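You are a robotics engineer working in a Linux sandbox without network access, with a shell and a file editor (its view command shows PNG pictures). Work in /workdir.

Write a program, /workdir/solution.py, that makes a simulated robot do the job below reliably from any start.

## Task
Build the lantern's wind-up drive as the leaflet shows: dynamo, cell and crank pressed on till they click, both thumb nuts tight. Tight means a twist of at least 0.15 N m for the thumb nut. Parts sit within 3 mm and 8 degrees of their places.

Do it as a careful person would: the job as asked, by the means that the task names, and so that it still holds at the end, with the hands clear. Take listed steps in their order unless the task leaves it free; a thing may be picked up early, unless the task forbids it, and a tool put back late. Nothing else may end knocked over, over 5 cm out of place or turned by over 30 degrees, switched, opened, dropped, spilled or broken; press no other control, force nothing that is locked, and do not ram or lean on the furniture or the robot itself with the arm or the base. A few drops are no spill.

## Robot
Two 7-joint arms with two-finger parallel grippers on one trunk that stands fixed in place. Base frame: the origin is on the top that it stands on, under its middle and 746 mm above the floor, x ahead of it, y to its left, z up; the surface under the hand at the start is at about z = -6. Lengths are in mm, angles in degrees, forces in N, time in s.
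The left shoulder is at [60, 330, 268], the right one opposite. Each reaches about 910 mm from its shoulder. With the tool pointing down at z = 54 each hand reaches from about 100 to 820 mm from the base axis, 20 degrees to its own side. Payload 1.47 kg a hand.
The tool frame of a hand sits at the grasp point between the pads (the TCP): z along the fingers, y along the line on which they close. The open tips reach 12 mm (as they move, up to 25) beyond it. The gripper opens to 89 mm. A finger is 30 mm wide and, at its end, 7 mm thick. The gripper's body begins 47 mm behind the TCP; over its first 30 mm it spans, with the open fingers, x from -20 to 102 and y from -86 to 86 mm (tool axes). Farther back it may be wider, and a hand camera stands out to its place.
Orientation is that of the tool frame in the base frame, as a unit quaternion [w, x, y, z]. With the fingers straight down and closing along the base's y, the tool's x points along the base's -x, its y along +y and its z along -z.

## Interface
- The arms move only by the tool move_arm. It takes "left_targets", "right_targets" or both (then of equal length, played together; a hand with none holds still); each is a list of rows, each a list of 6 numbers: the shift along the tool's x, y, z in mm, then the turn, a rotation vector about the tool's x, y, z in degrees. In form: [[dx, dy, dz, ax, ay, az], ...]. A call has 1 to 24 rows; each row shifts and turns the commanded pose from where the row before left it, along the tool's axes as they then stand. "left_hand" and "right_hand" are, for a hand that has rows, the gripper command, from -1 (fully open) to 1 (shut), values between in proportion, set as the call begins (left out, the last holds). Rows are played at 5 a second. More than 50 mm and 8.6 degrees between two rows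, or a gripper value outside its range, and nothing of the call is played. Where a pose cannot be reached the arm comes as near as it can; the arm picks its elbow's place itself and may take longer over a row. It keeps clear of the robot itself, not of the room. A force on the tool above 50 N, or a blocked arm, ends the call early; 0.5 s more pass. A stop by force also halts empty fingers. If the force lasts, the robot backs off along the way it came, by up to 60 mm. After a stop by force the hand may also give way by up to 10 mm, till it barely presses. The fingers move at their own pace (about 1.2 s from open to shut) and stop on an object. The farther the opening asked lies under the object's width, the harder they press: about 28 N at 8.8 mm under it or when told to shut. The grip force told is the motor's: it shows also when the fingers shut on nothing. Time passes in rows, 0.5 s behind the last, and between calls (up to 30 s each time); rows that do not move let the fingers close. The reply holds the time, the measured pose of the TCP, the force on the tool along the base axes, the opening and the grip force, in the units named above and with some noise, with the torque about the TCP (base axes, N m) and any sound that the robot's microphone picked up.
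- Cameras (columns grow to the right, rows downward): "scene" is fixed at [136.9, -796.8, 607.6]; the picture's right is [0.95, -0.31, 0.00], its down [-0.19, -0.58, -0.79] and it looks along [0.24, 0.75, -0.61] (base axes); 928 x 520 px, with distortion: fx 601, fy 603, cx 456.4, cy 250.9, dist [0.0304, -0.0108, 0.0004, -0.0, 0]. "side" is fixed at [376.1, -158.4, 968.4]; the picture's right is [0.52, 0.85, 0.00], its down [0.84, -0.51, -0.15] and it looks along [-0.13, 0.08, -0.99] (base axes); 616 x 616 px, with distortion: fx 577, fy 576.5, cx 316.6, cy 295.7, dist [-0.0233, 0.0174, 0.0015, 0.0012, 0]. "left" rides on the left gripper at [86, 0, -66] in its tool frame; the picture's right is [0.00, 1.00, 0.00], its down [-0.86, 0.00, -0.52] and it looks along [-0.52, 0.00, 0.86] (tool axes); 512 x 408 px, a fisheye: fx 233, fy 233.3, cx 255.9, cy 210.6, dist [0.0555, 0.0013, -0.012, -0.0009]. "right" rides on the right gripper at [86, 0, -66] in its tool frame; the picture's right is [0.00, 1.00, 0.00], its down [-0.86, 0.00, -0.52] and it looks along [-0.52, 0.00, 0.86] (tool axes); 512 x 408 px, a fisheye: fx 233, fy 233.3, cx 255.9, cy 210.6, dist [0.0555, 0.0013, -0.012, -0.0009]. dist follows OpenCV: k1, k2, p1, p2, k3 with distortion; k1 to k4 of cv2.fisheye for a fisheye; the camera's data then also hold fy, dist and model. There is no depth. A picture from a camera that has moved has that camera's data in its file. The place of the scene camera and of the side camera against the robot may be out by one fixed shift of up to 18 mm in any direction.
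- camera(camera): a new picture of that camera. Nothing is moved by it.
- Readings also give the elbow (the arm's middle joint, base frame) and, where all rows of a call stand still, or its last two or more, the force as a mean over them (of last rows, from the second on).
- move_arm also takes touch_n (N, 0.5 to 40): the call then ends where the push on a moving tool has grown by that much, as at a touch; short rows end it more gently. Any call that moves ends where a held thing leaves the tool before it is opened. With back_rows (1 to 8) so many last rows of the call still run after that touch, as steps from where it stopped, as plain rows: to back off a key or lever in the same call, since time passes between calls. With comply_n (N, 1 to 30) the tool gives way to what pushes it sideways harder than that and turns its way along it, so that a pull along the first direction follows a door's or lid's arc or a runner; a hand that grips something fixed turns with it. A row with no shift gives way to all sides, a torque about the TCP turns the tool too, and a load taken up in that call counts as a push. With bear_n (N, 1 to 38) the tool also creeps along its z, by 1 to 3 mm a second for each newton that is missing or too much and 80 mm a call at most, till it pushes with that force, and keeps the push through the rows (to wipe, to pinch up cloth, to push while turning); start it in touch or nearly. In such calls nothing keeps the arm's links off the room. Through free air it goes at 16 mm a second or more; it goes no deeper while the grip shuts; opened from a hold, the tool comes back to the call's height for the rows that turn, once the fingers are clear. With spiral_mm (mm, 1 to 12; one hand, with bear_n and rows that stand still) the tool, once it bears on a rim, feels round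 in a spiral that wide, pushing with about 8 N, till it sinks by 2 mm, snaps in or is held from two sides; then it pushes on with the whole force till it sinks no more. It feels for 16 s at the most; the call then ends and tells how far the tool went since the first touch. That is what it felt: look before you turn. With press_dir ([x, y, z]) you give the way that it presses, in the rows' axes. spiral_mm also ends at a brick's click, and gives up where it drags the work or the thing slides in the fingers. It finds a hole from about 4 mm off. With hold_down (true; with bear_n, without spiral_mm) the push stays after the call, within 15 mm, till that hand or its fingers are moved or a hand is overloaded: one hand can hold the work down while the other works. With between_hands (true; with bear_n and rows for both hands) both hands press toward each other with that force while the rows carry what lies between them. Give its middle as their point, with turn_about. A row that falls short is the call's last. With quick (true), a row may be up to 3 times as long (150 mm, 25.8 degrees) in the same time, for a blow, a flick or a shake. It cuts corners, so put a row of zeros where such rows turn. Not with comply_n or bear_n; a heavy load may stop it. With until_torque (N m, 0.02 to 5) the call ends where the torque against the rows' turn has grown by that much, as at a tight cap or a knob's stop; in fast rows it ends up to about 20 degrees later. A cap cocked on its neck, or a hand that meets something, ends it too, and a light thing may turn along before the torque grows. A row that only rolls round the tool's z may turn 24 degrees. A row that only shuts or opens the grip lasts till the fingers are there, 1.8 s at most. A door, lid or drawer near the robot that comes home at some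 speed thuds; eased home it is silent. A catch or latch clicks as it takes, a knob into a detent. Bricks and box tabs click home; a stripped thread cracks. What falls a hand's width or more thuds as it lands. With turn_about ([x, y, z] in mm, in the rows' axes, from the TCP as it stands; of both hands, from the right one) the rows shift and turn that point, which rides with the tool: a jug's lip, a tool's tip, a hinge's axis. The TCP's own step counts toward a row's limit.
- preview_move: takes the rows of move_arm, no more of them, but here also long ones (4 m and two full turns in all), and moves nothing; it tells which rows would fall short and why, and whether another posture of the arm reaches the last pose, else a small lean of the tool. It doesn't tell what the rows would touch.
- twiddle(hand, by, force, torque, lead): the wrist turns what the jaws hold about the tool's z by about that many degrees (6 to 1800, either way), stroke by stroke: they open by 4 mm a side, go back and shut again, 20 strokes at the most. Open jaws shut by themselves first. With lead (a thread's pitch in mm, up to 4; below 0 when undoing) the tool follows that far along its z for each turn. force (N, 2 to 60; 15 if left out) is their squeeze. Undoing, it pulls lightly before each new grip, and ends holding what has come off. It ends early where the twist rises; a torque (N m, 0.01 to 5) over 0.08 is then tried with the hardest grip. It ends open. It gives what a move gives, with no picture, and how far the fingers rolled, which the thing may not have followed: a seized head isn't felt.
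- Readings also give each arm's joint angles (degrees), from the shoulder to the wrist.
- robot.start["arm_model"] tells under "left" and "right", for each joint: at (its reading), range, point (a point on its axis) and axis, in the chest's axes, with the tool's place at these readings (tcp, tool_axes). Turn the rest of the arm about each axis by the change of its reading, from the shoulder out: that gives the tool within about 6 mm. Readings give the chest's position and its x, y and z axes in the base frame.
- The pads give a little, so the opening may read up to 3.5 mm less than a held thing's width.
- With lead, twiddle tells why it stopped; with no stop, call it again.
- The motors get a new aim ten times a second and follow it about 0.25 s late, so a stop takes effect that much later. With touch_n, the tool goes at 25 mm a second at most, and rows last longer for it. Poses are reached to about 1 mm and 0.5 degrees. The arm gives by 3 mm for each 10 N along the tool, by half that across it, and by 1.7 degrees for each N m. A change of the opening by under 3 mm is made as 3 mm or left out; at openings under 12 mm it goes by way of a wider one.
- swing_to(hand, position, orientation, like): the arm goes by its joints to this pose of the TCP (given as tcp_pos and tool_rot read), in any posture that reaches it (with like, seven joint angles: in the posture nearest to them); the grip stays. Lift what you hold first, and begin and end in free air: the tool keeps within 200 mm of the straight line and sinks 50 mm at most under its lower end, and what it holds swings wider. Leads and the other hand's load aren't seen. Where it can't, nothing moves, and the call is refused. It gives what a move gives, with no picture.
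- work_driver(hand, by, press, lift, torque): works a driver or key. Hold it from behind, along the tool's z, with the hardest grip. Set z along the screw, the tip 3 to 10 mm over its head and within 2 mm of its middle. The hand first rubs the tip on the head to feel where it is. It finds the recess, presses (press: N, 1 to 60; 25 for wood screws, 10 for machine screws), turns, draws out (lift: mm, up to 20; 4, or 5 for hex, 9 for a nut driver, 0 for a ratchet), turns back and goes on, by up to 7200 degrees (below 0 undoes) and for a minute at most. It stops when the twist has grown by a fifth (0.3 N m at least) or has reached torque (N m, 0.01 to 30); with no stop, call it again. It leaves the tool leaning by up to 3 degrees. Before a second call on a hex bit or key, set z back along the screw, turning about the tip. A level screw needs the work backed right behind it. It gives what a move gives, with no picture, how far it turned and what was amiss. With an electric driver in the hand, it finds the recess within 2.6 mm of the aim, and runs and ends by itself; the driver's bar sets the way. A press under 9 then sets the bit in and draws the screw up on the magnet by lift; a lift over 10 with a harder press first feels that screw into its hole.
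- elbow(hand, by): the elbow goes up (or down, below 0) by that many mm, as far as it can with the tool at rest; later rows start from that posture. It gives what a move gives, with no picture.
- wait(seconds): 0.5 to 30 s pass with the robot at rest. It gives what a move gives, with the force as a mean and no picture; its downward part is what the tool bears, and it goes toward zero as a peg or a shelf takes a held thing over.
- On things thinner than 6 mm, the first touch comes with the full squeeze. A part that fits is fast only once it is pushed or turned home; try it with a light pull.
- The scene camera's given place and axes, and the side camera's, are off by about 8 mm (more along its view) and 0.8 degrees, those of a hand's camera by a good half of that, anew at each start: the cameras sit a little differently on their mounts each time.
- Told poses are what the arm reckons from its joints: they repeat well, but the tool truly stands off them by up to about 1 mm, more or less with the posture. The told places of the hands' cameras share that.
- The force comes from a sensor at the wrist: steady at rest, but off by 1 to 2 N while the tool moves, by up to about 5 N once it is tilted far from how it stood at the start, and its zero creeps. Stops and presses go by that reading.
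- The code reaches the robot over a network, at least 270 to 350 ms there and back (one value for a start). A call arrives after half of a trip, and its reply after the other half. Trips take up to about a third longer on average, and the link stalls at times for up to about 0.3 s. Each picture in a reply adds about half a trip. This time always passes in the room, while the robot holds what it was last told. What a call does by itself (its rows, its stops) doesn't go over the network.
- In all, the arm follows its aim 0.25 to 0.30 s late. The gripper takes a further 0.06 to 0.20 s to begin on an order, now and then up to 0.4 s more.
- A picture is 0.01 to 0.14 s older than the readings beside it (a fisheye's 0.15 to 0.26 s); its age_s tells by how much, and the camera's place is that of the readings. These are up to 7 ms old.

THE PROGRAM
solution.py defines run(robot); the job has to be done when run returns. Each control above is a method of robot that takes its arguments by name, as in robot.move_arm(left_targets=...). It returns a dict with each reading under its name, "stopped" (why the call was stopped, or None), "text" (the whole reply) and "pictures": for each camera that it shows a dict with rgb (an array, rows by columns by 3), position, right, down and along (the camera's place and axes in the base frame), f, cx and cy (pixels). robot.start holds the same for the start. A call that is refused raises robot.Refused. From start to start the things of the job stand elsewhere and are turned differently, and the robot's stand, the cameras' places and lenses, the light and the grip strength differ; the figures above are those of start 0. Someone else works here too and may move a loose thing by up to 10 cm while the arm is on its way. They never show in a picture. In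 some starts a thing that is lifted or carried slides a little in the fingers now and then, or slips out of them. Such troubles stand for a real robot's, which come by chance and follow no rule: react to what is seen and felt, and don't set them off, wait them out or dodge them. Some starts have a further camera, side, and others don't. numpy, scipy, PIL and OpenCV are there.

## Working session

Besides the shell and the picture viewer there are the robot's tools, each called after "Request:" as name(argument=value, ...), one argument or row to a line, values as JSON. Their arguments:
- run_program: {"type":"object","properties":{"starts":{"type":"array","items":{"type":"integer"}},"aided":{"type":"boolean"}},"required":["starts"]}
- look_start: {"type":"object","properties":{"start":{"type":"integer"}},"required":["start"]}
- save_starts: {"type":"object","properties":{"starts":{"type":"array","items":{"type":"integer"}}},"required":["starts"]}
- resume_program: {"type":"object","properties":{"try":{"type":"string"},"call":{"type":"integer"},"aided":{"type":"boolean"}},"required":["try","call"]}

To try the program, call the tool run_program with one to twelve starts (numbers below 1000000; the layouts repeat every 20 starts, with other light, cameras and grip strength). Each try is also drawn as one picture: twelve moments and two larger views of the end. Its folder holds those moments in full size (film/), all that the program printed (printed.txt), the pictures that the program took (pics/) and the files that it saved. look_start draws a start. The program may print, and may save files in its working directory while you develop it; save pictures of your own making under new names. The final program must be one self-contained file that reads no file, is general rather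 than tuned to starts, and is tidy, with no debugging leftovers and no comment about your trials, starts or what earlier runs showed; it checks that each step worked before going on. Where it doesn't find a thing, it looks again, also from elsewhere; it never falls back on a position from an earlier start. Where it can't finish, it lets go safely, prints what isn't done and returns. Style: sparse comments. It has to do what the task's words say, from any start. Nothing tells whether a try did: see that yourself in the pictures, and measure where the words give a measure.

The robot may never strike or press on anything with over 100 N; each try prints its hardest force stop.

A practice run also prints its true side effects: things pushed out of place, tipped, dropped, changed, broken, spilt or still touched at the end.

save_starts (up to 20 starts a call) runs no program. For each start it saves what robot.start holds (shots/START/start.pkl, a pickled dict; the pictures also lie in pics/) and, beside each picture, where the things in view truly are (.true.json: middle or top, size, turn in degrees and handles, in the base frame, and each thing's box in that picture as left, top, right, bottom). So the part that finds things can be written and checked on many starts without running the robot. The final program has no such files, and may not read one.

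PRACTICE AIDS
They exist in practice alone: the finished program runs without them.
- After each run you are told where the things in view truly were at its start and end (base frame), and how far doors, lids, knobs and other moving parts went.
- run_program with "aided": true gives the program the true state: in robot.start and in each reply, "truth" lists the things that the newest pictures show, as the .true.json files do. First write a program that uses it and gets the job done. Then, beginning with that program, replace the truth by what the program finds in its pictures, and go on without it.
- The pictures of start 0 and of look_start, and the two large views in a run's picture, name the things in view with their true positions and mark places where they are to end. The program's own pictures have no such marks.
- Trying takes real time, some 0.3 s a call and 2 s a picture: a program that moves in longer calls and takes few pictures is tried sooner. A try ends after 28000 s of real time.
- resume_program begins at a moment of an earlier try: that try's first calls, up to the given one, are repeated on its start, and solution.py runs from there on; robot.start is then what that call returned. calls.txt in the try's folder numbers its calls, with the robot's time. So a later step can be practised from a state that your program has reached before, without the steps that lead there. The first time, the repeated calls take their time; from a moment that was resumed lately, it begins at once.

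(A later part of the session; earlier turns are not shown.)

```bash
cd /workdir && ls && wc -l src/* dbg.py && cat mk.sh lg.sh dbg.py && cat src/a_geom.py src/b_kit.py src/c_arm.py
```

```text
ba.py
base.py
dbg.py
dev.py
exp1.py
exp2.py
exp3.py
exp4.py
fitdims.py
lg.sh
mk.sh
pics
plantest.py
runs
shots
solution.py
src
src_v1
start0
t1.py
truth.py
vis.py
  224 src/a_geom.py
   86 src/b_kit.py
  176 src/c_arm.py
  215 src/d_plan.py
  181 src/e_see.py
  145 src/f_find.py
  262 src/g_scene.py
  186 src/h_grasp.py
  286 src/i_job.py
   36 dbg.py
 1797 total
cd /workdir; cat src/[a-z]_*.py dbg.py > solution.py; python3 -m pyflakes solution.py 2>/dev/null; python3 -c "import solution"
grep -v 'camera' $1/log.txt | sed 's/\(right\|left\)_targets://; s/\(right\|left\)_hand/h/; s/{seconds:0.5}//;s/\.0,/,/g; s/\.0\]/]/g; s/move_arm/mv/; s/-0,/0,/g; s/lantern //g; s/, /,/g'


import pickle, sys, time
class Spy:
    def __init__(s, robot, quiet=False):
        s.r = robot; s.start = robot.start; s.Refused = robot.Refused; s.n = 0; s.log = open('log.txt', 'w'); s.last = dict(robot.start)
    def __getattr__(s, name):
        def f(**a):
            s.n += 1
            try:
                r = getattr(s.r, name)(**a)
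            except s.r.Refused as e:
                print(s.n, name, 'REFUSED', e, {k: np.round(v, 1).tolist() for k, v in a.items() if k in ('position', 'like')}, file=s.log, flush=True); raise
            s.last.update(r)
            h = a.get('hand') or ('left' if 'left_targets' in a else 'right' if 'right_targets' in a else getattr(s, 'h', 'right') if 'h' in s.__dict__ else 'right')
            s.h = h
            opts = {k: (np.round(np.sum(v, 0), 1).tolist() if 'targets' in k else round(v, 2) if isinstance(v, float) else v) for k, v in a.items() if k not in ('position', 'like', 'orientation', 'hand', 'press_dir')}
            extra = [l for l in r['text'].split('\n') if not l.startswith(('left_', 'right_', 'chest', 'clock', 'left joints', 'right joints'))]
            st = f"t{r['clock']} p{r[h + '_tcp_pos']} F{r[h + '_ft_force']} M{r[h + '_wrist_torque']} o{r[h + '_opening']} g{r[h + '_finger_force']}" if h + '_tcp_pos' in r else ''
            if name == 'elbow' or 'reach' in r['text'] and name != 'preview_move': st += f" q{np.round(r[h + '_joint angles']).astype(int).tolist()}"
            print(s.n, h[0], name, str(opts).replace("'", '').replace(' ', ''), st.replace(', ', ','), ' | '.join(extra).replace('the force on the tool changed by as much as was asked', 'TOUCH').split('; the commanded pose now lies')[0] + (' HEARD ' + str(r['heard']) if r.get('heard') else ''), file=s.log, flush=True)
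            return r
        return f
    def note(s, *a):
        def fmt(x):
            if isinstance(x, (float, np.floating)): return f'{x:.2f}'
            if isinstance(x, (list, tuple, np.ndarray)): return '[' + ','.join(map(fmt, x)) + ']'
            return str(x)
        print('##', f'@{s.n}', *map(fmt, a), file=s.log, flush=True)
    def keep(s, job, arm, pic):
        st = dict(n=s.n, hand=arm.name, pic=pic, tool=arm.pose, opening=arm.opening, fix=job.cameras[arm.name].fix, tint=job.cameras[arm.name].board_tint,
                  frame=job.frame, board=job.board, things=[(t.kind.name, t.pose, SEATS.index(t.seat) if t.seat else None) for t in job.things],
                  load=arm.load and (arm.load[0].name, arm.load[1]), truth=s.last.get('truth'), by=sys._getframe(2).f_code.co_name + '_' + sys._getframe(3).f_code.co_name)
        pickle.dump(st, open(f'k{s.n:04d}.pkl', 'wb'))
    def close(s):
        print('calls', s.n, 'cpu', round(time.process_time()), 'clock', s.last['clock'])
import contextlib
import functools
import itertools
import re

import cv2
import numpy as np
from scipy import ndimage
from scipy.spatial.transform import Rotation as Rot

X, Y, Z = np.eye(3)
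HANDS = ("left", "right")


# ---------------------------------------------------------------- geometry

def unit(v):
    v = np.asarray(v, float)
    return v / (np.linalg.norm(v, axis=-1, keepdims=True) + 1e-12)


def norm(v):
    return np.linalg.norm(v, axis=-1)


def wrap(deg):
    return (deg + 180.0) % 360.0 - 180.0


def shift(*v):
    T = np.eye(4)
    T[:3, 3] = v[0] if len(v) == 1 else v
    return T


def spin(vec):
    T = np.eye(4)
    T[:3, :3] = cv2.Rodrigues(np.radians(np.asarray(vec, float)))[0]
    return T


def turn(axis, deg):
    return spin(unit(axis) * deg)


def inv(T):
    out = np.eye(4)
    out[:3, :3] = T[:3, :3].T
    out[:3, 3] = -T[:3, 3] @ T[:3, :3]
    return out


def apply(T, P):
    return np.asarray(P, float) @ T[:3, :3].T + T[:3, 3]


def about(point, T):
    return shift(point) @ T @ shift(-np.asarray(point))


def placed(T, point):
    out = T.copy()
    out[:3, 3] = point
    return out


def rotvec(T):
    return Rot.from_matrix(T[:3, :3]).as_rotvec(degrees=True)


def heading(v):
    return float(np.degrees(np.arctan2(v[1], v[0])))


def angle(a, b):
    return float(np.degrees(np.arccos(np.clip(unit(a) @ unit(b), -1, 1))))


def align(a, b):
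    axis = np.cross(a, b)
    if norm(axis) < 1e-9:
        axis = np.cross(a, [0.6, 0.8, 0.1])
    return turn(axis, angle(a, b))


def blend(A, B, s):
    return placed(A @ spin(s * rotvec(inv(A) @ B)), A[:3, 3] * (1 - s) + B[:3, 3] * s)


def directions(n):
    z, a = np.linspace(1, -1, n), np.arange(n) * np.pi * (3 - np.sqrt(5))
    return np.stack([np.sqrt(1 - z * z) * np.cos(a), np.sqrt(1 - z * z) * np.sin(a), z], 1)


class Shape:
    """Upright cylinders (x, y, r, z0, z1), boxes (x0, x1, y0, y1, z0, z1) and drawn circles (x, y, r, z)."""

    def __init__(self, cyls=(), boxes=(), circles=()):
        self.cyls = np.array(cyls, float).reshape(-1, 5)
        self.boxes = np.array(boxes, float).reshape(-1, 3, 2)
        self.circles = np.array(circles, float).reshape(-1, 4)

    def distances(self, P):
        out = []
        P = P[..., None, :]
        if len(self.cyls):
            x, y, r, z0, z1 = self.cyls.T
            a = np.hypot(P[..., 0] - x, P[..., 1] - y) - r
            b = np.maximum(z0 - P[..., 2], P[..., 2] - z1)
            out.append(np.hypot(np.maximum(a, 0), np.maximum(b, 0)) + np.minimum(np.maximum(a, b), 0))
        if len(self.boxes):
            d = np.maximum(self.boxes[:, :, 0] - P, P - self.boxes[:, :, 1])
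            out.append(norm(np.maximum(d, 0)) + np.minimum(d.max(-1), 0))
        return np.concatenate(out, -1)

    def distance(self, P):
        return self.distances(P).min(-1)

    def hits(self, eye, rays, grow=0.0):
        """Ray parameter of the first hit; inf for a miss."""
        d = np.where(np.abs(rays) < 1e-9, 1e-9, rays)[:, None, :]
        near, far = [], []
        if len(self.cyls):
            x, y, r, z0, z1 = self.cyls.T
            ox, oy = eye[0] - x, eye[1] - y
            a = d[..., 0] ** 2 + d[..., 1] ** 2
            b = d[..., 0] * ox + d[..., 1] * oy
            disc = b * b - a * (ox * ox + oy * oy - (r + grow) ** 2)
            root = np.sqrt(np.maximum(disc, 0))
            t0, t1 = (z0 - grow - eye[2]) / d[..., 2], (z1 + grow - eye[2]) / d[..., 2]
            near.append(np.maximum((-b - root) / a, np.minimum(t0, t1)))
            far.append(np.where(disc > 0, np.minimum((root - b) / a, np.maximum(t0, t1)), -1))
        if len(self.boxes):
            t0, t1 = (self.boxes[:, :, 0] - grow - eye) / d, (self.boxes[:, :, 1] + grow - eye) / d
            near.append(np.minimum(t0, t1).max(-1))
            far.append(np.maximum(t0, t1).min(-1))
        near, far = np.hstack(near), np.hstack(far)
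        return np.where((far > near) & (far > 0), near, np.inf).min(1)

    def edges(self, eye, step):
        """Points and tangents of the edges and outlines seen from eye."""
        pts, tan = [], []

        def line(a, b):
            n = max(2, int(norm(b - a) / step))
            pts.append(a + (b - a) * ((np.arange(n) + 0.5) / n)[:, None])
            tan.append(np.tile(unit(b - a), (n, 1)))

        rims = [(x, y, r, z) for x, y, r, z0, z1 in self.cyls for z in (z0, z1)]
        for x, y, r, z in rims + list(self.circles):
            a = np.linspace(0, 2 * np.pi, max(10, int(2 * np.pi * r / step)), endpoint=False)
            pts.append(np.stack([x + r * np.cos(a), y + r * np.sin(a), z + 0 * a], 1))
            tan.append(np.stack([-np.sin(a), np.cos(a), 0 * a], 1))
        for x, y, r, z0, z1 in self.cyls:
            far = np.hypot(eye[0] - x, eye[1] - y)
            for side in (-1, 1) if far > 1.5 * r else ():
                a = np.arctan2(eye[1] - y, eye[0] - x) + side * np.arccos(r / far)
                foot = np.array([x + r * np.cos(a), y + r * np.sin(a), z0])
                line(foot, foot + Z * (z1 - z0))
        for box in self.boxes:
            corners = np.array(list(itertools.product(*box)))
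            for i, bit in itertools.product(range(8), (1, 2, 4)):
                if not i & bit:
                    line(corners[i], corners[i | bit])
        pts, tan = np.vstack(pts), np.vstack(tan)
        seen = self.hits(eye, pts - eye, -0.05) > 1
        return pts[seen], tan[seen]

    def surface(self, step):
        def span(a, b):
            return np.linspace(a, b, max(2, int(np.ceil((b - a) / step)) + 1))

        def ring(r):
            a = np.linspace(0, 2 * np.pi, max(6, int(2 * np.pi * r / step)) if r else 1, endpoint=False)
            return np.stack([r * np.cos(a), r * np.sin(a), 0 * a], 1)

        pts = []
        for x, y, r, z0, z1 in self.cyls:
            pts += [ring(r) + [x, y, z] for z in span(z0, z1)]
            pts += [ring(inner) + [x, y, z] for inner in span(0, r)[:-1] for z in (z0, z1)]
        for box, axis, side in itertools.product(self.boxes, range(3), (0, 1)):
            grid = [box[i, side:side + 1] if i == axis else span(*box[i]) for i in range(3)]
            pts.append(np.stack(np.meshgrid(*grid), -1).reshape(-1, 3))
        pts = np.vstack(pts)
        return pts[self.distance(pts) > -0.1]


# ---------------------------------------------------------------- pictures

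def sample(img, uv):
    flat = np.ascontiguousarray(uv, np.float32).reshape(-1, 2)
    rows = np.pad(flat, ((0, -len(flat) % 256 + 256), (0, 0))).reshape(-1, 256, 2)
    out = cv2.remap(img, rows, None, cv2.INTER_LINEAR)
    return out.reshape((-1,) + img.shape[2:])[:len(flat)].reshape(uv.shape[:-1] + img.shape[2:])


class Lens:
    def __init__(self, pic):
        self.f = np.array([pic["f"], pic["fy"]])
        self.c = np.array([pic["cx"], pic["cy"]])
        self.k = np.array(pic["dist"])
        self.size = pic["rgb"].shape[:2]

    def bend(self, t):
        t2, k = t * t, self.k
        return 1 + t2 * (k[0] + t2 * (k[1] + t2 * (k[2] + t2 * k[3])))

    def project(self, P):
        r = np.hypot(P[..., 0], P[..., 1]) + 1e-9
        t = np.minimum(np.arctan2(r, P[..., 2]), 1.5)
        return P[..., :2] * (t * self.bend(t) / r)[..., None] * self.f + self.c

    def rays(self, uv):
        xy = (np.asarray(uv, float) - self.c) / self.f
        t = r = np.clip(norm(xy), 1e-9, 1.4)
        for _ in range(6):
            t = r / self.bend(t)
        return np.concatenate([unit(xy) * np.sin(t)[..., None], np.cos(t)[..., None]], -1)


def told_pose(pic):
    T = shift(pic["position"])
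    T[:3, :3] = Rot.from_matrix(np.stack([pic["right"], pic["down"], pic["along"]], 1)).as_matrix()
    return T


# ---------------------------------------------------------------- the kit
# Frame axes: x along the gear train towards the crank, y towards the leaflet, z up from the board.

FLOOR, POST_TOP, STUD_TOP, POST_X = 6.0, 61.5, 76.0, 90.0
BOSSES = ((-22.5, 29.0), (10.0, 39.0), (42.5, 49.0))
FRAME = Shape(
    [(s * POST_X, 0, 8, FLOOR, POST_TOP) for s in (-1, 1)]
    + [(s * POST_X, 0, 3, POST_TOP, STUD_TOP) for s in (-1, 1)]
    + [(x, 0, 5.6, FLOOR, top) for x, top in BOSSES]
    + [(-55, 0, 17.2, FLOOR, 12), (-60, -34, 12, FLOOR, 16)],
    [(-106, 106, -50, 50, 0, FLOOR), (-106, 106, -50, -48, 0, 8.5), (-106, 106, 48, 50, 0, 8.5)],
    [(x, 0, 3.2, top) for x, top in BOSSES] + [(-55, 0, 14.8, 12), (-60, -34, 9.6, 16)])
BOARD_DEPTH = 9.0
BOARD = Shape(boxes=[(-260, 260, -200, 330, -BOARD_DEPTH, 0)])
BUSHES = [(x, -140.0) for x in (-125, -170, -215)]
PLATE_REST = (25.0, -140.0, 12.0)
HOLDERS = Shape([(x, y, 10, 0, 20) for x, y in BUSHES], [(x - 4, x + 4, -165, -115, 0, 12) for x in (-45, 95)],
                [(x, y, 4, 20) for x, y in BUSHES])
LEAFLET = Shape(boxes=[(-212, 212, 0, 8, 0, 325)])
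LEAFLET_PLACE = shift(0, 132, 0) @ turn(X, -35)


class Kind:
    """A sort of part. The hold is its width, the height of the finger tips on it, and that of a slanted grip."""

    def __init__(self, name, shape, paints, hold, rough=0.0):
        self.name, self.shape, self.paints, self.rough = name, shape, paints, rough
        self.width, self.tips, self.waist = hold
        self.colour = max(paints, key=lambda paint: paint != "steel")
        self.points = shape.surface(3.0)
        self.height = self.points[:, 2].max()
        self.crown = self.points[norm(self.points[:, :2]) < 4, 2].max()
        self.middle = np.round(self.points.min(0) + self.points.max(0)) / 2
        self.radius = norm(self.points - self.middle).max()
        self.round = not len(shape.boxes)
        self.area = np.mean([len(P) * area for P, _, area in map(self.faces, 400 * directions(12))])
        self.attitudes = [align(Z, way) for way in directions(140)] if self.round else [
            turn(Z, yaw) @ turn(Y, pitch) @ turn(X, roll)
            for yaw, pitch, roll in itertools.product(range(0, 360, 18), (-16, 0, 16), range(0, 360, 30))]

    def faces(self, eye):
        """Evenly spaced points as seen from eye, the piece each lies on, and the area each stands for."""
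        steps = np.linspace(-self.radius, self.radius, 17)
        grid = np.stack(np.meshgrid(steps, steps, [0.0]), -1).reshape(-1, 3)
        rays = apply(align(Z, self.middle - eye), grid) + self.middle - eye
        far = self.shape.hits(eye, rays)
        P = eye + rays[np.isfinite(far)] * far[np.isfinite(far), None]
        return P, self.shape.distances(P).argmin(1), (steps[1] - steps[0]) ** 2


WHEEL = (0, 0, 25, 0, 8)
GEAR = Shape([WHEEL, (0, 0, 7.6, 8, 19)], circles=[(0, 0, 3, 0), (0, 0, 3, 19)])
YELLOW = Kind("yellow gear", GEAR, ("yellow",) * 2, (49, 1.8, 4), 0.9)
BLUE = Kind("blue gear", GEAR, ("blue",) * 2, (49, 1.8, 4), 0.9)
WHITE = Kind("white gear", Shape([WHEEL, (0, 0, 5.5, 8, 30), (0, 0, 4, 30, 38)]), ("white",) * 3, (49, 1.8, 4), 0.9)
DYNAMO = Kind("dynamo", Shape([(0, 0, 13.8, 0, 20), (0, 0, 8, 23.5, 32)]), ("steel", "brass"), (28, 11, 16))
CELL = Kind("cell", Shape([(0, 0, 9, 0, 33.6), (0, 0, 7, 33.6, 34)]), ("green", "steel"), (18, 21, 26))
NUT = Kind("thumb nut", Shape([(0, 0, 12, 0, 10.6)], circles=[(0, 0, 3.3, 0), (0, 0, 3.3, 10.6)]), ("brass",),
           (23.5, 2.5, 8))
CRANK = Kind("crank", Shape([(0, 0, 10, 0, 15.5), (36, 0, 7, 6, 27.5)], [(8, 39.5, -6, 6, 0, 6)], [(0, 0, 4, 0)]),
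             ("black",) * 3, (20, 3, 13))
AXLE = Kind("axle", Shape([(0, 0, 3, 0, 65.6)]), ("steel",), (6, 46, 48))
PLATE_HOLES = ((-POST_X, 3.5), (BOSSES[0][0], 3.5), (BOSSES[1][0], 3.5), (BOSSES[2][0], 6.5), (POST_X, 3.5))
PLATE = Kind("top plate", Shape(boxes=[(-102.3, 102.3, -15, 15, 0, 5)],
                                circles=[(x, 0, r, z) for x, r in PLATE_HOLES for z in (0, 5)]), ("steel",), (30, -1, 2.5))


class Seat:
    """Where a part belongs on the frame, and the height at which it starts to slide on."""

    def __init__(self, kind, place, entry, clicks=False):
        self.kind, self.pose, self.depth, self.clicks = kind, shift(*place), entry - place[2], clicks


AXLE_TOP, SHAFT_TOP, PLATE_TOP = FLOOR + 66, BOSSES[2][1] + 38, POST_TOP + 5
SEATS = [
    Seat(DYNAMO, (-55, 0, FLOOR), 12, clicks=True),
    Seat(CELL, (-60, -34, FLOOR), 16, clicks=True),
    *(Seat(AXLE, (x, 0, FLOOR), top) for x, top in BOSSES),
    *(Seat(kind, (x, 0, top), AXLE_TOP) for kind, (x, top) in zip((YELLOW, BLUE, WHITE), BOSSES)),
    Seat(PLATE, (0, 0, POST_TOP), STUD_TOP),
    *(Seat(NUT, (x, 0, PLATE_TOP), STUD_TOP) for x in (-POST_X, POST_X)),
    Seat(CRANK, (BOSSES[2][0], 0, SHAFT_TOP - 8), SHAFT_TOP, clicks=True),
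]


# ---------------------------------------------------------------- arms

DOWN = turn(Y, 180)
FULL_OPEN = 88.8
STILL = [0.0] * 6
WRIST = (0, 0, -247)


class Trouble(Exception):
    pass


class NoWay(Trouble):
    """A move was found impossible before it began."""


def tip_reach(opening):
    """How far the finger tips stand beyond the TCP."""
    return np.sqrt(55.0 ** 2 - (opening / 2 - 9) ** 2) - 29.9


class Chain:
    def __init__(self, model, chest):
        self.at = np.array(model["at"])
        self.low, self.high = np.array(model["range"]).T
        self.points = apply(chest, model["point"])
        self.axes = unit(model["axis"]) @ chest[:3, :3].T
        tool = shift(model["tcp"])
        tool[:3, :3] = Rot.from_matrix(np.transpose(model["tool_axes"])).as_matrix()
        self.tool = chest @ tool

    def forward(self, q):
        turns = Rot.from_rotvec(self.axes * np.radians(q - self.at)[:, None]).as_matrix()
        T, points, axes = np.eye(4), np.zeros((7, 3)), np.zeros((7, 3))
        for i in range(7):
            points[i], axes[i] = T[:3, :3] @ self.points[i] + T[:3, 3], T[:3, :3] @ self.axes[i]
            T[:3, :3] = T[:3, :3] @ turns[i]
            T[:3, 3] = points[i] - T[:3, :3] @ self.points[i]
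        return T @ self.tool, points, axes

    def solve(self, T, seed):
        """Joint angles for T that keep the seed's upper-arm roll, or None."""
        q = np.array(seed, float)
        for _ in range(25):
            now, points, axes = self.forward(q)
            err = np.r_[(T[:3, 3] - now[:3, 3]) / 300, np.radians(rotvec(T @ inv(now)))]
            if np.abs(err).max() < 2e-4:
                return q
            J = np.hstack([np.cross(axes, now[:3, 3] - points) / 300, axes]).T
            J[:, 2] = 0
            dq = np.degrees(J.T @ np.linalg.solve(J @ J.T + 1e-3 * np.eye(6), err))
            q += dq * min(1, 35 / np.abs(dq[:6]).max())
        return None

    def margin(self, q):
        return np.minimum(q - self.low, self.high - q)

    def posture(self, T):
        """Joint angles for T with the elbow up, or None."""
        way = heading(apply(T, WRIST) - self.points[0]) * np.sign(self.axes[0, 2])
        q = np.array([way, 0, 0, 125, 0, 60, 0], float)
        q[6] = heading((inv(self.forward(q)[0]) @ T)[:3, 0]) * np.sign(self.axes[6] @ self.tool[:3, 2])
        q = self.solve(T, q)
        return None if q is None else np.where([1, 0, 0, 0, 1, 0, 1], wrap(q), q)


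def thinned(start, poses, mm, degrees):
    """Leave out the poses that lie on the way between two near ones."""
    kept = [start]
    for T, after in zip(poses, poses[1:]):
        a, b = inv(kept[-1]) @ T, inv(kept[-1]) @ after
        detour = norm(a[:3, 3]) + norm(b[:3, 3] - a[:3, 3]) - norm(b[:3, 3])
        if detour > mm / 60 or norm(b[:3, 3]) > mm or norm(rotvec(b)) > degrees:
            kept.append(T)
    return kept[1:] + poses[-1:]


def rows_between(A, B, step):
    way, twist = B[:3, 3] - A[:3, 3], rotvec(inv(A) @ B)
    n = int(np.ceil(max(norm(way) / step, norm(twist) / 8) - 1e-4))
    return [np.r_[way @ (A @ spin(twist * i / n))[:3, :3], twist] / n for i in range(n)]


class Arm:
    def __init__(self, robot, name, readings, sounds):
        self.robot, self.name, self.readings, self.sounds = robot, name, readings, sounds
        chest = shift(readings["chest position"])
        chest[:3, :3] = np.transpose(readings["chest axes"])
        self.chain = Chain(readings["arm_model"][name], chest)
        self.shoulder = self.chain.points[0]
        self.aim = self.pose
        self.load = None

    def read(self, key):
        return np.array(self.readings[f"{self.name}_{key}"], float)

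    @property
    def pose(self):
        T = shift(self.read("tcp_pos"))
        T[:3, :3] = Rot.from_quat(np.roll(self.read("tool_rot"), -1)).as_matrix()
        return T

    @property
    def joints(self):
        return self.read("joint angles")

    @property
    def opening(self):
        return float(self.read("opening"))

    def call(self, control, **args):
        try:
            reply = getattr(self.robot, control)(**args)
        except self.robot.Refused as why:
            raise Trouble(f"{control} was refused: {why}")
        self.readings.update(reply)
        for line in re.findall("^heard:(.*)", reply["text"], re.M):
            self.sounds += re.findall("[a-z]+", line)
        if self.load and self.opening < 0.6 * self.load.width:
            raise Trouble(f"the {self.load.thing.kind.name} slipped out")
        return reply

    def play(self, rows, opening=None, control="move_arm", **options):
        options[self.name + "_targets"] = [[float(v) for v in row] for row in rows]
        if opening is not None:
            options[self.name + "_hand"] = float(np.clip(1 - 2 * opening / FULL_OPEN, -1, 1))
        return self.call(control, **options)

    def grip(self, opening):
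        self.play([STILL], opening)

    def rest(self):
        self.call("wait", seconds=0.5)

    def is_at(self, T, mm=3.0):
        return norm(self.pose[:3, 3] - T[:3, 3]) < mm and norm(rotvec(inv(self.pose) @ T)) < 2

    def can_follow(self, poses):
        poses = [self.aim] + thinned(self.aim, poses, 90, 25)
        steps = [inv(A) @ B for A, B in zip(poses, poses[1:25])]
        return "short" not in self.play([np.r_[T[:3, 3], rotvec(T)] for T in steps], control="preview_move")["text"]

    def follow(self, poses, step=35.0, **options):
        """Play rows through the poses. Returns why it stopped, or None."""
        poses, stopped = [self.aim] + thinned(self.aim, poses, step, 8), None
        rows = [row for A, B in zip(poses, poses[1:]) for row in rows_between(A, B, step)]
        for batch in np.array_split(rows, -(-len(rows) // 24)) if rows else ():
            stopped = self.play(batch, **options)["stopped"]
            if stopped or "out of reach" in self.readings["text"]:
                break
        self.aim = poses[-1].copy() if self.is_at(poses[-1], 2.0) and not stopped else self.pose
        return stopped

    def reach(self, poses):
        stopped = self.follow(poses)
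        if not stopped and not self.is_at(poses[-1], 2.0) and self.is_at(poses[-1], 15.0):
            stopped = self.follow(poses[-1:])
        if stopped or not self.is_at(poses[-1]):
            raise Trouble(stopped or f"the {self.name} arm fell short")

    def steer(self, T, step=5.0, **options):
        """Go by the measured pose, which takes up what the joints lag."""
        self.aim = self.pose
        return self.follow([T], step, **options)

    def rise(self, mm, step=12.0, **options):
        return self.follow([shift(0, 0, mm) @ self.aim], step, **options)

    def push(self, force, **options):
        """Bear straight down for a moment, then ease off."""
        self.play([STILL] * 6, bear_n=force, press_dir=(-self.pose[2, :3]).tolist(), **options)
        self.aim = self.pose
        self.rise(0.4 * max(self.read("ft_force")[2], 0))
        self.aim = self.pose
```

```bash
cd /workdir && cat src/d_plan.py src/h_grasp.py
```

```text
# ---------------------------------------------------------------- free ways

CAMERA_AT = np.array([86.0, 0.0, -66.0])
TOOL_Z_IN_CAMERA = np.array([0.0, -0.52, 0.86])
HEADROOM = 42.0


def finger_boxes(opening):
    half, tip, boxes = opening / 2, tip_reach(opening), []
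    for x, y0, y1, z0, z1 in ((15, 0, 7, -40, 0), (10, 0, 11, -40, -14), (15, 0, 22, -55, -32), (15, 0, 42, -95, -47)):
        boxes += [(-x, x, half + y0, half + y1, tip + z0, tip + z1), (-x, x, -half - y1, -half - y0, tip + z0, tip + z1)]
    return boxes


@functools.lru_cache(maxsize=None)
def hand_shape(*openings):
    body = [(-24, 24, -52, 52, -85, -47), (-33, 33, -52, 52, -150, -85), (66, 104, -20, 20, -95, -50),
            (20, 80, -10, 10, -140, -70)]
    shape = Shape([(0, 0, 40, -190, -125), (0, 0, 52, -290, -170)], body + sum(map(finger_boxes, openings), []))
    shape.corners = shape.surface(45.0)
    return shape


def arm_balls(chain, q):
    """The column, the shoulder, the links and the wrist as spheres (x, y, z, r)."""
    T, at, _ = chain.forward(q)
    runs = ((at[0] * [1, 1, 0], at[0] * [1, 1, 0.45], 3, 66), (at[0] * [1, 1, 0.75], at[0], 2, 84),
            (at[0], at[3], 5, 62), (at[3], at[4], 6, 52), (at[4], apply(T, WRIST), 2, 50))
    return T, np.vstack([np.c_[np.linspace(a, b, n), np.full(n, r)] for a, b, n, r in runs])


MAST = np.array([(0, 0, z, r) for z, r in ((10, 56), (45, 56), (75, 50))] + [(-30, 0, z, 35) for z in range(120, 700, 50)])
OTHER_ARM_BERTH = np.outer([0, 0, 5, 25, 42], [0, 0, 0, 1])


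def ball_gap(a, b):
    return (norm(a[:, None, :3] - b[None, :, :3]) - a[:, None, 3] - b[None, :, 3]).min()


class Space:
    """What a hand has to keep clear of."""

    def __init__(self, board, points):
        self.board, self.points = board, points
        self.to_board, self.to_leaflet = inv(board), inv(board @ LEAFLET_PLACE)

    def height(self, P):
        P = apply(self.to_board, P)
        return np.minimum(BOARD.distance(P), P[..., 2] + BOARD_DEPTH)

    def leaflet_gap(self, P):
        P = apply(self.to_leaflet, P)
        P[..., 1] = np.minimum(P[..., 1], 0)
        return LEAFLET.distance(P)

    def gap(self, shape, outline, T):
        """Least distance of a shape from the things, and from the ground."""
        P = apply(inv(T), self.points)
        P = P[((P > outline.min(0) - 20) & (P < outline.max(0) + 20)).all(1)]
        outline = apply(T, outline)
        things = shape.distance(P).min() if len(P) else 20.0
        return min(things, 20.0, self.leaflet_gap(outline).min() - 4), self.height(outline).min()

    def hand_gap(self, T, *openings):
        shape = hand_shape(*(int(round(w)) for w in openings))
        return self.gap(shape, shape.corners, T)


class Mover:
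    def __init__(self, robot):
        readings = dict(robot.start)
        self.robot, self.sounds = robot, []
        self.arms = {name: Arm(robot, name, readings, self.sounds) for name in HANDS}

    def other(self, arm):
        return self.arms[HANDS[arm.name == "left"]]

    def body_gap(self, arm, q, space):
        T, balls = arm_balls(arm.chain, q)
        corners = apply(T, hand_shape(60).corners)
        hand = np.c_[corners, np.zeros(len(corners))]
        moving = np.vstack([hand, balls[-5:]])
        fixed = np.vstack([balls[:5], balls[:5] * [1, -1, 1, 1] + OTHER_ARM_BERTH, MAST])
        links = balls[7:]
        room = np.minimum(space.leaflet_gap(links[:, :3]), space.height(links[:, :3]) - 30) - links[:, 3] - 15
        return min(ball_gap(moving, fixed), ball_gap(hand, balls[5:13]), room.min())

    def strain(self, arm, q, space):
        """How awkward a posture is; inf if it cannot be had."""
        margin = arm.chain.margin(q)
        gap = self.body_gap(arm, q, space) if margin.min() > 2 and q[5] > 5 else -1
        if gap < 0:
            return np.inf
        tight = np.maximum(1 - margin / [15, 15, 15, 10, 10, 15, 25], 0) ** 2
        straight = max(1 - q[5] / 25, 0) + max(1 - (q[3] - 25) / 25, 0)
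        return 3 * tight.sum() + 4 * max(1 - gap / 35, 0) ** 2 + 3 * straight + abs(q[4]) / 150

    def posture(self, arm, poses, space):
        """The joints at the first pose, and the worst strain on the way through the others: (strain, joints)."""
        first = arm.chain.posture(poses[0]) if norm(apply(poses[0], WRIST) - arm.shoulder) < 725 else None
        q, worst = first, 0.0
        for T in poses:
            q = None if q is None else arm.chain.solve(T, q)
            worst = np.inf if q is None else max(worst, self.strain(arm, q, space))
            if np.isinf(worst):
                return worst, None
        return worst, first

    def path_gaps(self, arm, T, space):
        """Least distance of the hand and its load from the things, and from the ground."""
        gaps = space.hand_gap(T, arm.opening)
        if arm.load:
            kind = arm.load.thing.kind
            gaps = np.minimum(gaps, space.gap(kind.shape, kind.points, T @ arm.load.held))
        return np.array(gaps)

    def perches(self, arm, T, q, space):
        """Clear places straight above T: (height, pose, joints)."""
        found = []
        for up in range(0, 280, 20):
            above = shift(0, 0, up) @ T
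            q, (things, ground) = arm.chain.solve(above, q), self.path_gaps(arm, above, space)
            if q is None or found and (things < 1 or self.body_gap(arm, q, space) < -15):
                break
            if things > 9 and ground > HEADROOM:
                found.append((up, above, q))
        return found

    def routes(self, arm, goal, q, space):
        """Tool poses up, across and down to the goal, the lowest ways first."""
        def crossing(qa, qb, mm):
            poses = []
            for joints in np.linspace(qa, qb, int(max(np.abs(qb - qa).max() / 5, mm / 15)) + 2)[1:-1]:
                poses.append(arm.chain.forward(joints)[0])
                if (self.path_gaps(arm, poses[-1], space) < [9, HEADROOM - 4]).any() or self.body_gap(arm, joints, space) < -15:
                    return None
            return poses

        pairs = itertools.product(self.perches(arm, arm.pose, arm.joints, space), self.perches(arm, goal, q, space))
        above = -1
        for (a, A, qa), (b, B, qb) in sorted(pairs, key=lambda p: p[0][0] + p[1][0] + 0.3 * abs(p[0][1] - p[1][1])[2, 3]):
            across = crossing(qa, qb, norm(A[:3, 3] - B[:3, 3])) if a + b > above else None
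            if across is not None:
                above = a + b + 60
                yield [A] + across + [B, goal]

    def travel(self, arm, goal, space, q=None, then=()):
        """Go to the goal if the robot agrees that it, and the poses to follow, can be reached."""
        q = self.posture(arm, [goal], space)[1] if q is None else q
        for poses in itertools.islice(self.routes(arm, goal, q, space), 2) if q is not None else ():
            if arm.can_follow(poses + [*then, shift(0, 0, 30) @ goal]):
                return arm.reach(poses)
        raise NoWay(f"no free way for the {arm.name} arm")

    def park(self, arm, space):
        side = np.sign(arm.shoulder[1])
        if side * arm.pose[1, 3] < 540 or arm.pose[2, 3] < 250:
            self.travel(arm, shift(290, side * 560, 270) @ turn(Z, side * 135) @ DOWN, space)

    def go(self, arm, goal, space, q=None, then=()):
        self.park(self.other(arm), space)
        self.travel(arm, goal, space, q, then)

    def back_off(self, arm, space):
        """Lift the hand into free air, round whatever part of the robot is over it."""
        arm.aim = arm.pose
        lift = shift(0, 0, max(space.board[2, 3] + 190 - arm.aim[2, 3], 0))
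        for far, way in [(0, 0), *itertools.product((25, 60, 120), (0, 45, -45, 90, -90, 180))]:
            aside = shift(far * (turn(Z, way)[:3, 0] + 0.2 * Z)) @ arm.aim
            if (not far or self.path_gaps(arm, aside, space).min() > 3) and arm.can_follow([aside, lift @ aside]):
                arm.follow([aside, lift @ aside], 12.0)
                break
        if abs(arm.joints[2]) > 25:
            arm.call("elbow", hand=arm.name, by=200)

    def view_poses(self, arm, point, size, seen, solids, wanted):
        """Upright tool poses whose camera sees the point, the most telling first."""
        tilt, way, far, yaw = np.array(list(itertools.product(
            np.radians([12, 28, 42]), np.radians(np.arange(0, 360, 30)), (135, 175, 240), np.arange(0, 360, 30)))).T
        far = far * max(size / 40, 1)
        back = np.stack([np.sin(tilt) * np.cos(way), np.sin(tilt) * np.sin(way), np.cos(tilt)], 1)
        yaw = yaw + heading(-arm.pose[:3, 0])
        ahead = np.stack([np.cos(np.radians(yaw)), np.sin(np.radians(yaw)), 0 * yaw], 1)
        tcp = point + back * far[:, None] + ahead * CAMERA_AT[0] + Z * CAMERA_AT[2]
        half = np.degrees(size / far)
        pitch = np.degrees(np.arctan2(-(back * ahead).sum(1), back[:, 2]))
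        aside = np.degrees(np.arcsin(np.abs(np.cross(back, ahead)[:, 2])))
        top = np.where(aside + half < arm.opening / 5, 60, 40)
        cost = far / 60 + aside / 40 + norm(tcp - arm.pose[:3, 3]) / 400 + np.abs(wrap(yaw - yaw[0])) / 150
        cost += 3 * np.maximum(1 - (norm(tcp[:, :2] - arm.shoulder[:2]) - 200) / 60, 0)
        cost += 100 * ((pitch + half > top) | (pitch - half < -14 + aside ** 2 / 120))
        cost += np.abs(tilt - 0.5) * 2 if size < 60 else 4 * tilt
        for eye in seen:
            cost += 4 * np.maximum(1 - np.degrees(np.arccos(np.minimum(back @ unit(eye - point), 1))) / 45, 0)
        if wanted is not None:
            cost += 6 * (0.7 - back @ wanted)
        for shape, T in solids:
            cost += 5 * (np.abs(shape.hits(apply(inv(T), point), back @ T[:3, :3], 3.0) - 130) < 125)
        return [(cost[i], shift(tcp[i]) @ turn(Z, yaw[i]) @ DOWN) for i in np.argsort(cost)[:600] if cost[i] < 50]

    def go_see(self, arm, point, size, space, seen=(), solids=(), wanted=None):
        found = []
        for cost, T in self.view_poses(arm, point, size, seen, solids, wanted):
            if len(found) > 7 and cost > min(f[0] for f in found):
                break
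            if (self.path_gaps(arm, T, space) > [14, HEADROOM - 4]).all():
                strain, q = self.posture(arm, [T], space)
                if q is not None:
                    found.append((cost + strain + abs(q[6] - arm.joints[6]) / 200, T, q))
        for _, T, q in sorted(found, key=lambda f: f[0])[:8]:
            with contextlib.suppress(NoWay):
                return self.go(arm, T, space, q)
        raise NoWay(f"the {arm.name} camera cannot get there")


# ---------------------------------------------------------------- grasps

class Grasp:
    """A tool pose in a part's axes, with the place between the pads that it closes on."""

    def __init__(self, cost, tool, point, width):
        self.cost, self.tool, self.point, self.width = cost, tool, np.array(point, float), width
        self.lean = angle(tool[:3, 2], -Z)


class Stance:
    """How an arm stands over a tool pose: posture, finger opening and the height it comes down from."""

    def __init__(self, cost, tool, joints, opening, rise):
        self.cost, self.tool, self.joints, self.opening, self.rise = cost, tool, joints, opening, rise
        self.hover = shift(0, 0, rise) @ tool


class Plan:
    """A pick, and stances at the part's seat (direct) or at a free spot to set it down."""

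    def __init__(self, arm, grasp, pick, places, direct, extra=0.0):
        def bother(place):
            return place.cost + np.abs(place.joints - pick.joints).max() / 250

        self.arm, self.grasp, self.pick, self.places, self.direct = arm, grasp, pick, sorted(places, key=bother), direct
        self.cost = grasp.cost + pick.cost + bother(self.places[0]) + extra


def cheapest_first(options):
    return sorted(filter(None, options), key=lambda option: option.cost)


def top_grasps(thing):
    """Grasps across an upright part; a leaning hand takes it with the low corner of its pads."""
    kind = thing.kind
    level = heading(thing.pose[2, :3]) if kind.round and thing.tilt > 1 else 0
    for yaw, lean, higher in itertools.product(range(0, 360, 15 if kind.round else 180), range(-30, 31, 10), (0, 1.2, 2.6)):
        aside = np.clip(0.5 * lean, -8, 8)
        height = kind.tips + higher + (15 - abs(aside)) * np.sin(np.radians(abs(lean)))
        tool = shift(0, 0, height) @ turn(Z, level + yaw) @ DOWN @ turn(Y, lean) @ shift(aside, 0, -tip_reach(kind.width))
        slope = abs((thing.pose @ tool)[2, 1])
        yield Grasp(12 * slope + higher + abs(lean) / 10 + bool(lean), tool, Z * min(height + 4, kind.height), kind.width)


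def slanted_grasps(thing, space):
    """Grasps with the pads upright and the hand leaning about them, each as deep as the ground allows."""
    kind, pose = thing.kind, thing.pose
    if kind is CRANK:
        holds = [(X, [16.5, 0, kind.waist], 53), (Z, [0, 0, 7.7], 15.5), (Y, [0, 0, 9], 20)]
    elif kind is PLATE:
        holds = [(Y, kind.middle, 30), (Z, kind.middle, 5)]
    else:
        yaws = heading(pose[2, :3]) + np.arange(0, 180, 45 if abs(pose[2, 2]) > 0.9 else 180)
        holds = [(turn(Z, yaw)[:3, 1], [0, 0, kind.waist], kind.width) for yaw in yaws] + [(Z, kind.middle, kind.height)]
    for (axis, point, width), sign in itertools.product(holds, (1, -1)):
        y = sign * pose[:3, :3] @ axis
        if abs(y[2]) > 0.55:
            continue
        R = np.eye(4)
        x = unit(np.cross(Z, y))
        R[:3, :3] = np.stack([x, y, np.cross(x, y)], 1)
        pads = Shape(boxes=finger_boxes(width)[:2] + finger_boxes(width + 8)[:2]).surface(8.0)
        for lean, aside in itertools.product((0, -20, 20, -33, 33, -45, 45, -57, 57, -66, 66), range(-10, 11, 2)):
            tool = placed(R @ turn(Y, lean), apply(pose, point)) @ shift(-aside, 0, -tip_reach(width))
            depths = np.arange(1.5, 12.1, 0.5)
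            depths = depths[space.height(apply(tool, pads + depths[:, None, None] * Z)).min(1) > 1.2]
            if len(depths):
                cost = 10 * abs(y[2]) + 12 / min(depths[-1], 15 - abs(aside)) + (lean / 60) ** 4 - 1
                yield Grasp(cost, inv(pose) @ tool @ shift(0, 0, depths[-1]), point, width)


def stand_ups(thing, grasp):
    """Attitudes in which the grasp can let go of the part over the origin: (cost, pose)."""
    kind, tool = thing.kind, thing.pose @ grasp.tool
    y = unit(tool[:3, 1] * [1, 1, 0])
    level = placed(align(tool[:3, 1], y) @ thing.pose, 0)
    tilt = heading([level[2, 2], np.cross(Z, level[:3, 2]) @ y])
    if abs(grasp.tool[2, 1]) > 0.5:
        ways = [(20.0, align(level[:3, 0], level[:3, 0] * [1, 1, 0]) @ level if not kind.round else level)]
    else:
        topple = np.degrees(np.arctan2(kind.width, kind.height))
        lefts = [(0, 0.0), (0.3 * topple, 50 / topple), (0.6 * topple, 130 / topple), (0.9 * topple, 12.0)]
        ways = [(cost, turn(y, sign * left - tilt) @ level) for left, cost in lefts + [(90, 20.0)] * (abs(tilt) > 60)
                for sign in (1, -1) if left <= abs(tilt) + 10 and (sign * tilt >= 0 or abs(tilt) > 150)]
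    corners = hand_shape(int(grasp.width), int(grasp.width) + 10).corners
    for cost, T in ways:
        T = shift(*-apply(T, kind.middle)[:2], -apply(T, kind.points)[:, 2].min()) @ T
        lean = angle((T @ grasp.tool)[:3, 2], -Z)
        fall = max(1.6 - apply(T @ grasp.tool, corners)[:, 2].min(), 0)
        if lean < 72 and fall < 9:
            yield cost + 0.5 * fall + (lean / 60) ** 4, shift(0, 0, fall) @ T


class Planner(Scene):
    def __init__(self, robot):
        super().__init__(robot)
        self.tried = []

    def stance(self, arm, T, width, space, slacks, rise):
        for slack in slacks:
            gaps = [space.hand_gap(T, width, width + slack)]
            if min(gaps[0]) > 0.85:
                gaps += [space.hand_gap(shift(0, 0, up) @ T, width, width + slack) for up in np.linspace(0, rise, 4)[1:]]
            if np.min(gaps) > 0.85:
                strain, joints = self.posture(arm, [shift(0, 0, rise) @ T, T], space)
                cost = strain + 0.4 * (slacks[0] - slack) + 0.4 * max(6 - min(gaps)[0], 0)
                return None if joints is None else Stance(cost, T, joints, width + slack, rise)
        return None

    def pick_stance(self, arm, thing, grasp, space):
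        T = thing.pose @ grasp.tool
        low = apply(T, hand_shape(int(grasp.width)).corners)[:, 2].min()
        rise = apply(thing.pose, thing.kind.points)[:, 2].max() - low + 12
        stance = self.stance(arm, T, grasp.width, space, (14, 9, 5), rise)
        if stance:
            stance.cost += 3 * sum(norm(T[:3, 3] - old[:3, 3]) < 15 and norm(rotvec(inv(old) @ T)) < 35 for old in self.tried)
        return stance

    def seat_stances(self, arm, seat, grasp, space):
        home, kind = self.frame @ seat.pose, seat.kind
        rise = next(up for up in np.arange(seat.depth + 9, 400, 2)
                    if all(space.gap(kind.shape, kind.points, shift(0, 0, z) @ home)[0] > 0.9 for z in (up - 8, up)))
        return cheapest_first(self.stance(arm, home @ turn(Z, yaw) @ grasp.tool, grasp.width, space, (9, 6), rise)
                              for yaw in range(0, 360, 15 if kind.round else 360))

    def direct_plans(self, arm, thing, seat):
        kind, space, plans, places = thing.kind, self.space(thing), [], {}
        grasps = top_grasps(thing) if thing.tilt < 33 else slanted_grasps(thing, space) if kind in (AXLE, PLATE) else ()
        for grasp in cheapest_first(grasps):
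            if len(plans) > 5 and grasp.cost + 0.5 > min(plan.cost - plan.places[0].cost for plan in plans):
                break
            pick = grasp.lean < (1 if kind is NUT else 60) and self.pick_stance(arm, thing, grasp, space)
            alike = tuple(grasp.tool[2].round(2)) if kind.round else grasp
            if pick and alike not in places:
                places[alike] = self.seat_stances(arm, seat, grasp, space)
            if pick and places[alike]:
                plans.append(Plan(arm, grasp, pick, places[alike], True))
        return plans

    def free_spots(self, thing, space):
        spots = apply(self.board, list(itertools.product(range(-215, 216, 43), range(-160, 81, 40), [0])))
        room = np.array([norm(space.points[:, :2] - spot[:2]).min() for spot in spots]) - thing.kind.radius
        cost = np.maximum(45 - room, 0) / 10 + norm(spots - thing.centre) / 400 + np.maximum(290 - spots[:, 0], 0) / 50
        return [(cost[i], spots[i]) for i in np.argsort(cost)[:8] if room[i] > 8]

    def regrasp_plans(self, arm, thing):
        """Ways to stand the part up on a free spot of the board."""
        space, plans, picks, tried = self.space(thing), [], {}, 0
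        spots = self.free_spots(thing, space)
        grasps = [*(top_grasps(thing) if thing.tilt < 33 else ()), *(slanted_grasps(thing, space) if thing.tilt > 5 else ())]
        ways = [(grasp.cost + cost, grasp, T) for grasp in grasps for cost, T in stand_ups(thing, grasp)
                if thing.kind is not AXLE or abs(T[2, 2]) < 0.01]
        for cost, grasp, T in sorted(ways, key=lambda way: way[0]):
            bar = sorted([plan.cost for plan in plans] + [np.inf] * 3)[2]
            if cost + 1.5 > bar or tried > 16:
                break
            if grasp not in picks:
                picks[grasp] = self.pick_stance(arm, thing, grasp, space)
            if not picks[grasp] or cost + picks[grasp].cost + 1.5 > bar:
                continue
            tried, places = tried + 1, []
            for far, spot in spots:
                if len(places) > 2 and far + 1 > min(place.cost for place in places):
                    break
                for place in cheapest_first(
                        self.stance(arm, shift(spot) @ turn(Z, yaw) @ T @ grasp.tool, grasp.width, space, (10,),
                                    thing.kind.height + 15) for yaw in range(0, 360, 30)):
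                    place.cost += far
                    places.append(place)
            if places:
                plans.append(Plan(arm, grasp, picks[grasp], places, False, cost - grasp.cost + 4))
        return plans

    def plans(self, thing, seat, arms):
        """Ways to bring the part nearer to its seat, the best first; the first arm is preferred."""
        plans = []
        for direct, (rank, arm) in itertools.product((True, False), enumerate(arms)):
            if not plans or plans[0].cost > (2 if direct else 7) + 2 * rank:
                self.use(arm)
                for plan in self.direct_plans(arm, thing, seat) if direct else self.regrasp_plans(arm, thing):
                    plan.cost += 1.5 * rank
                    plans = cheapest_first(plans + [plan])
        return plans
```

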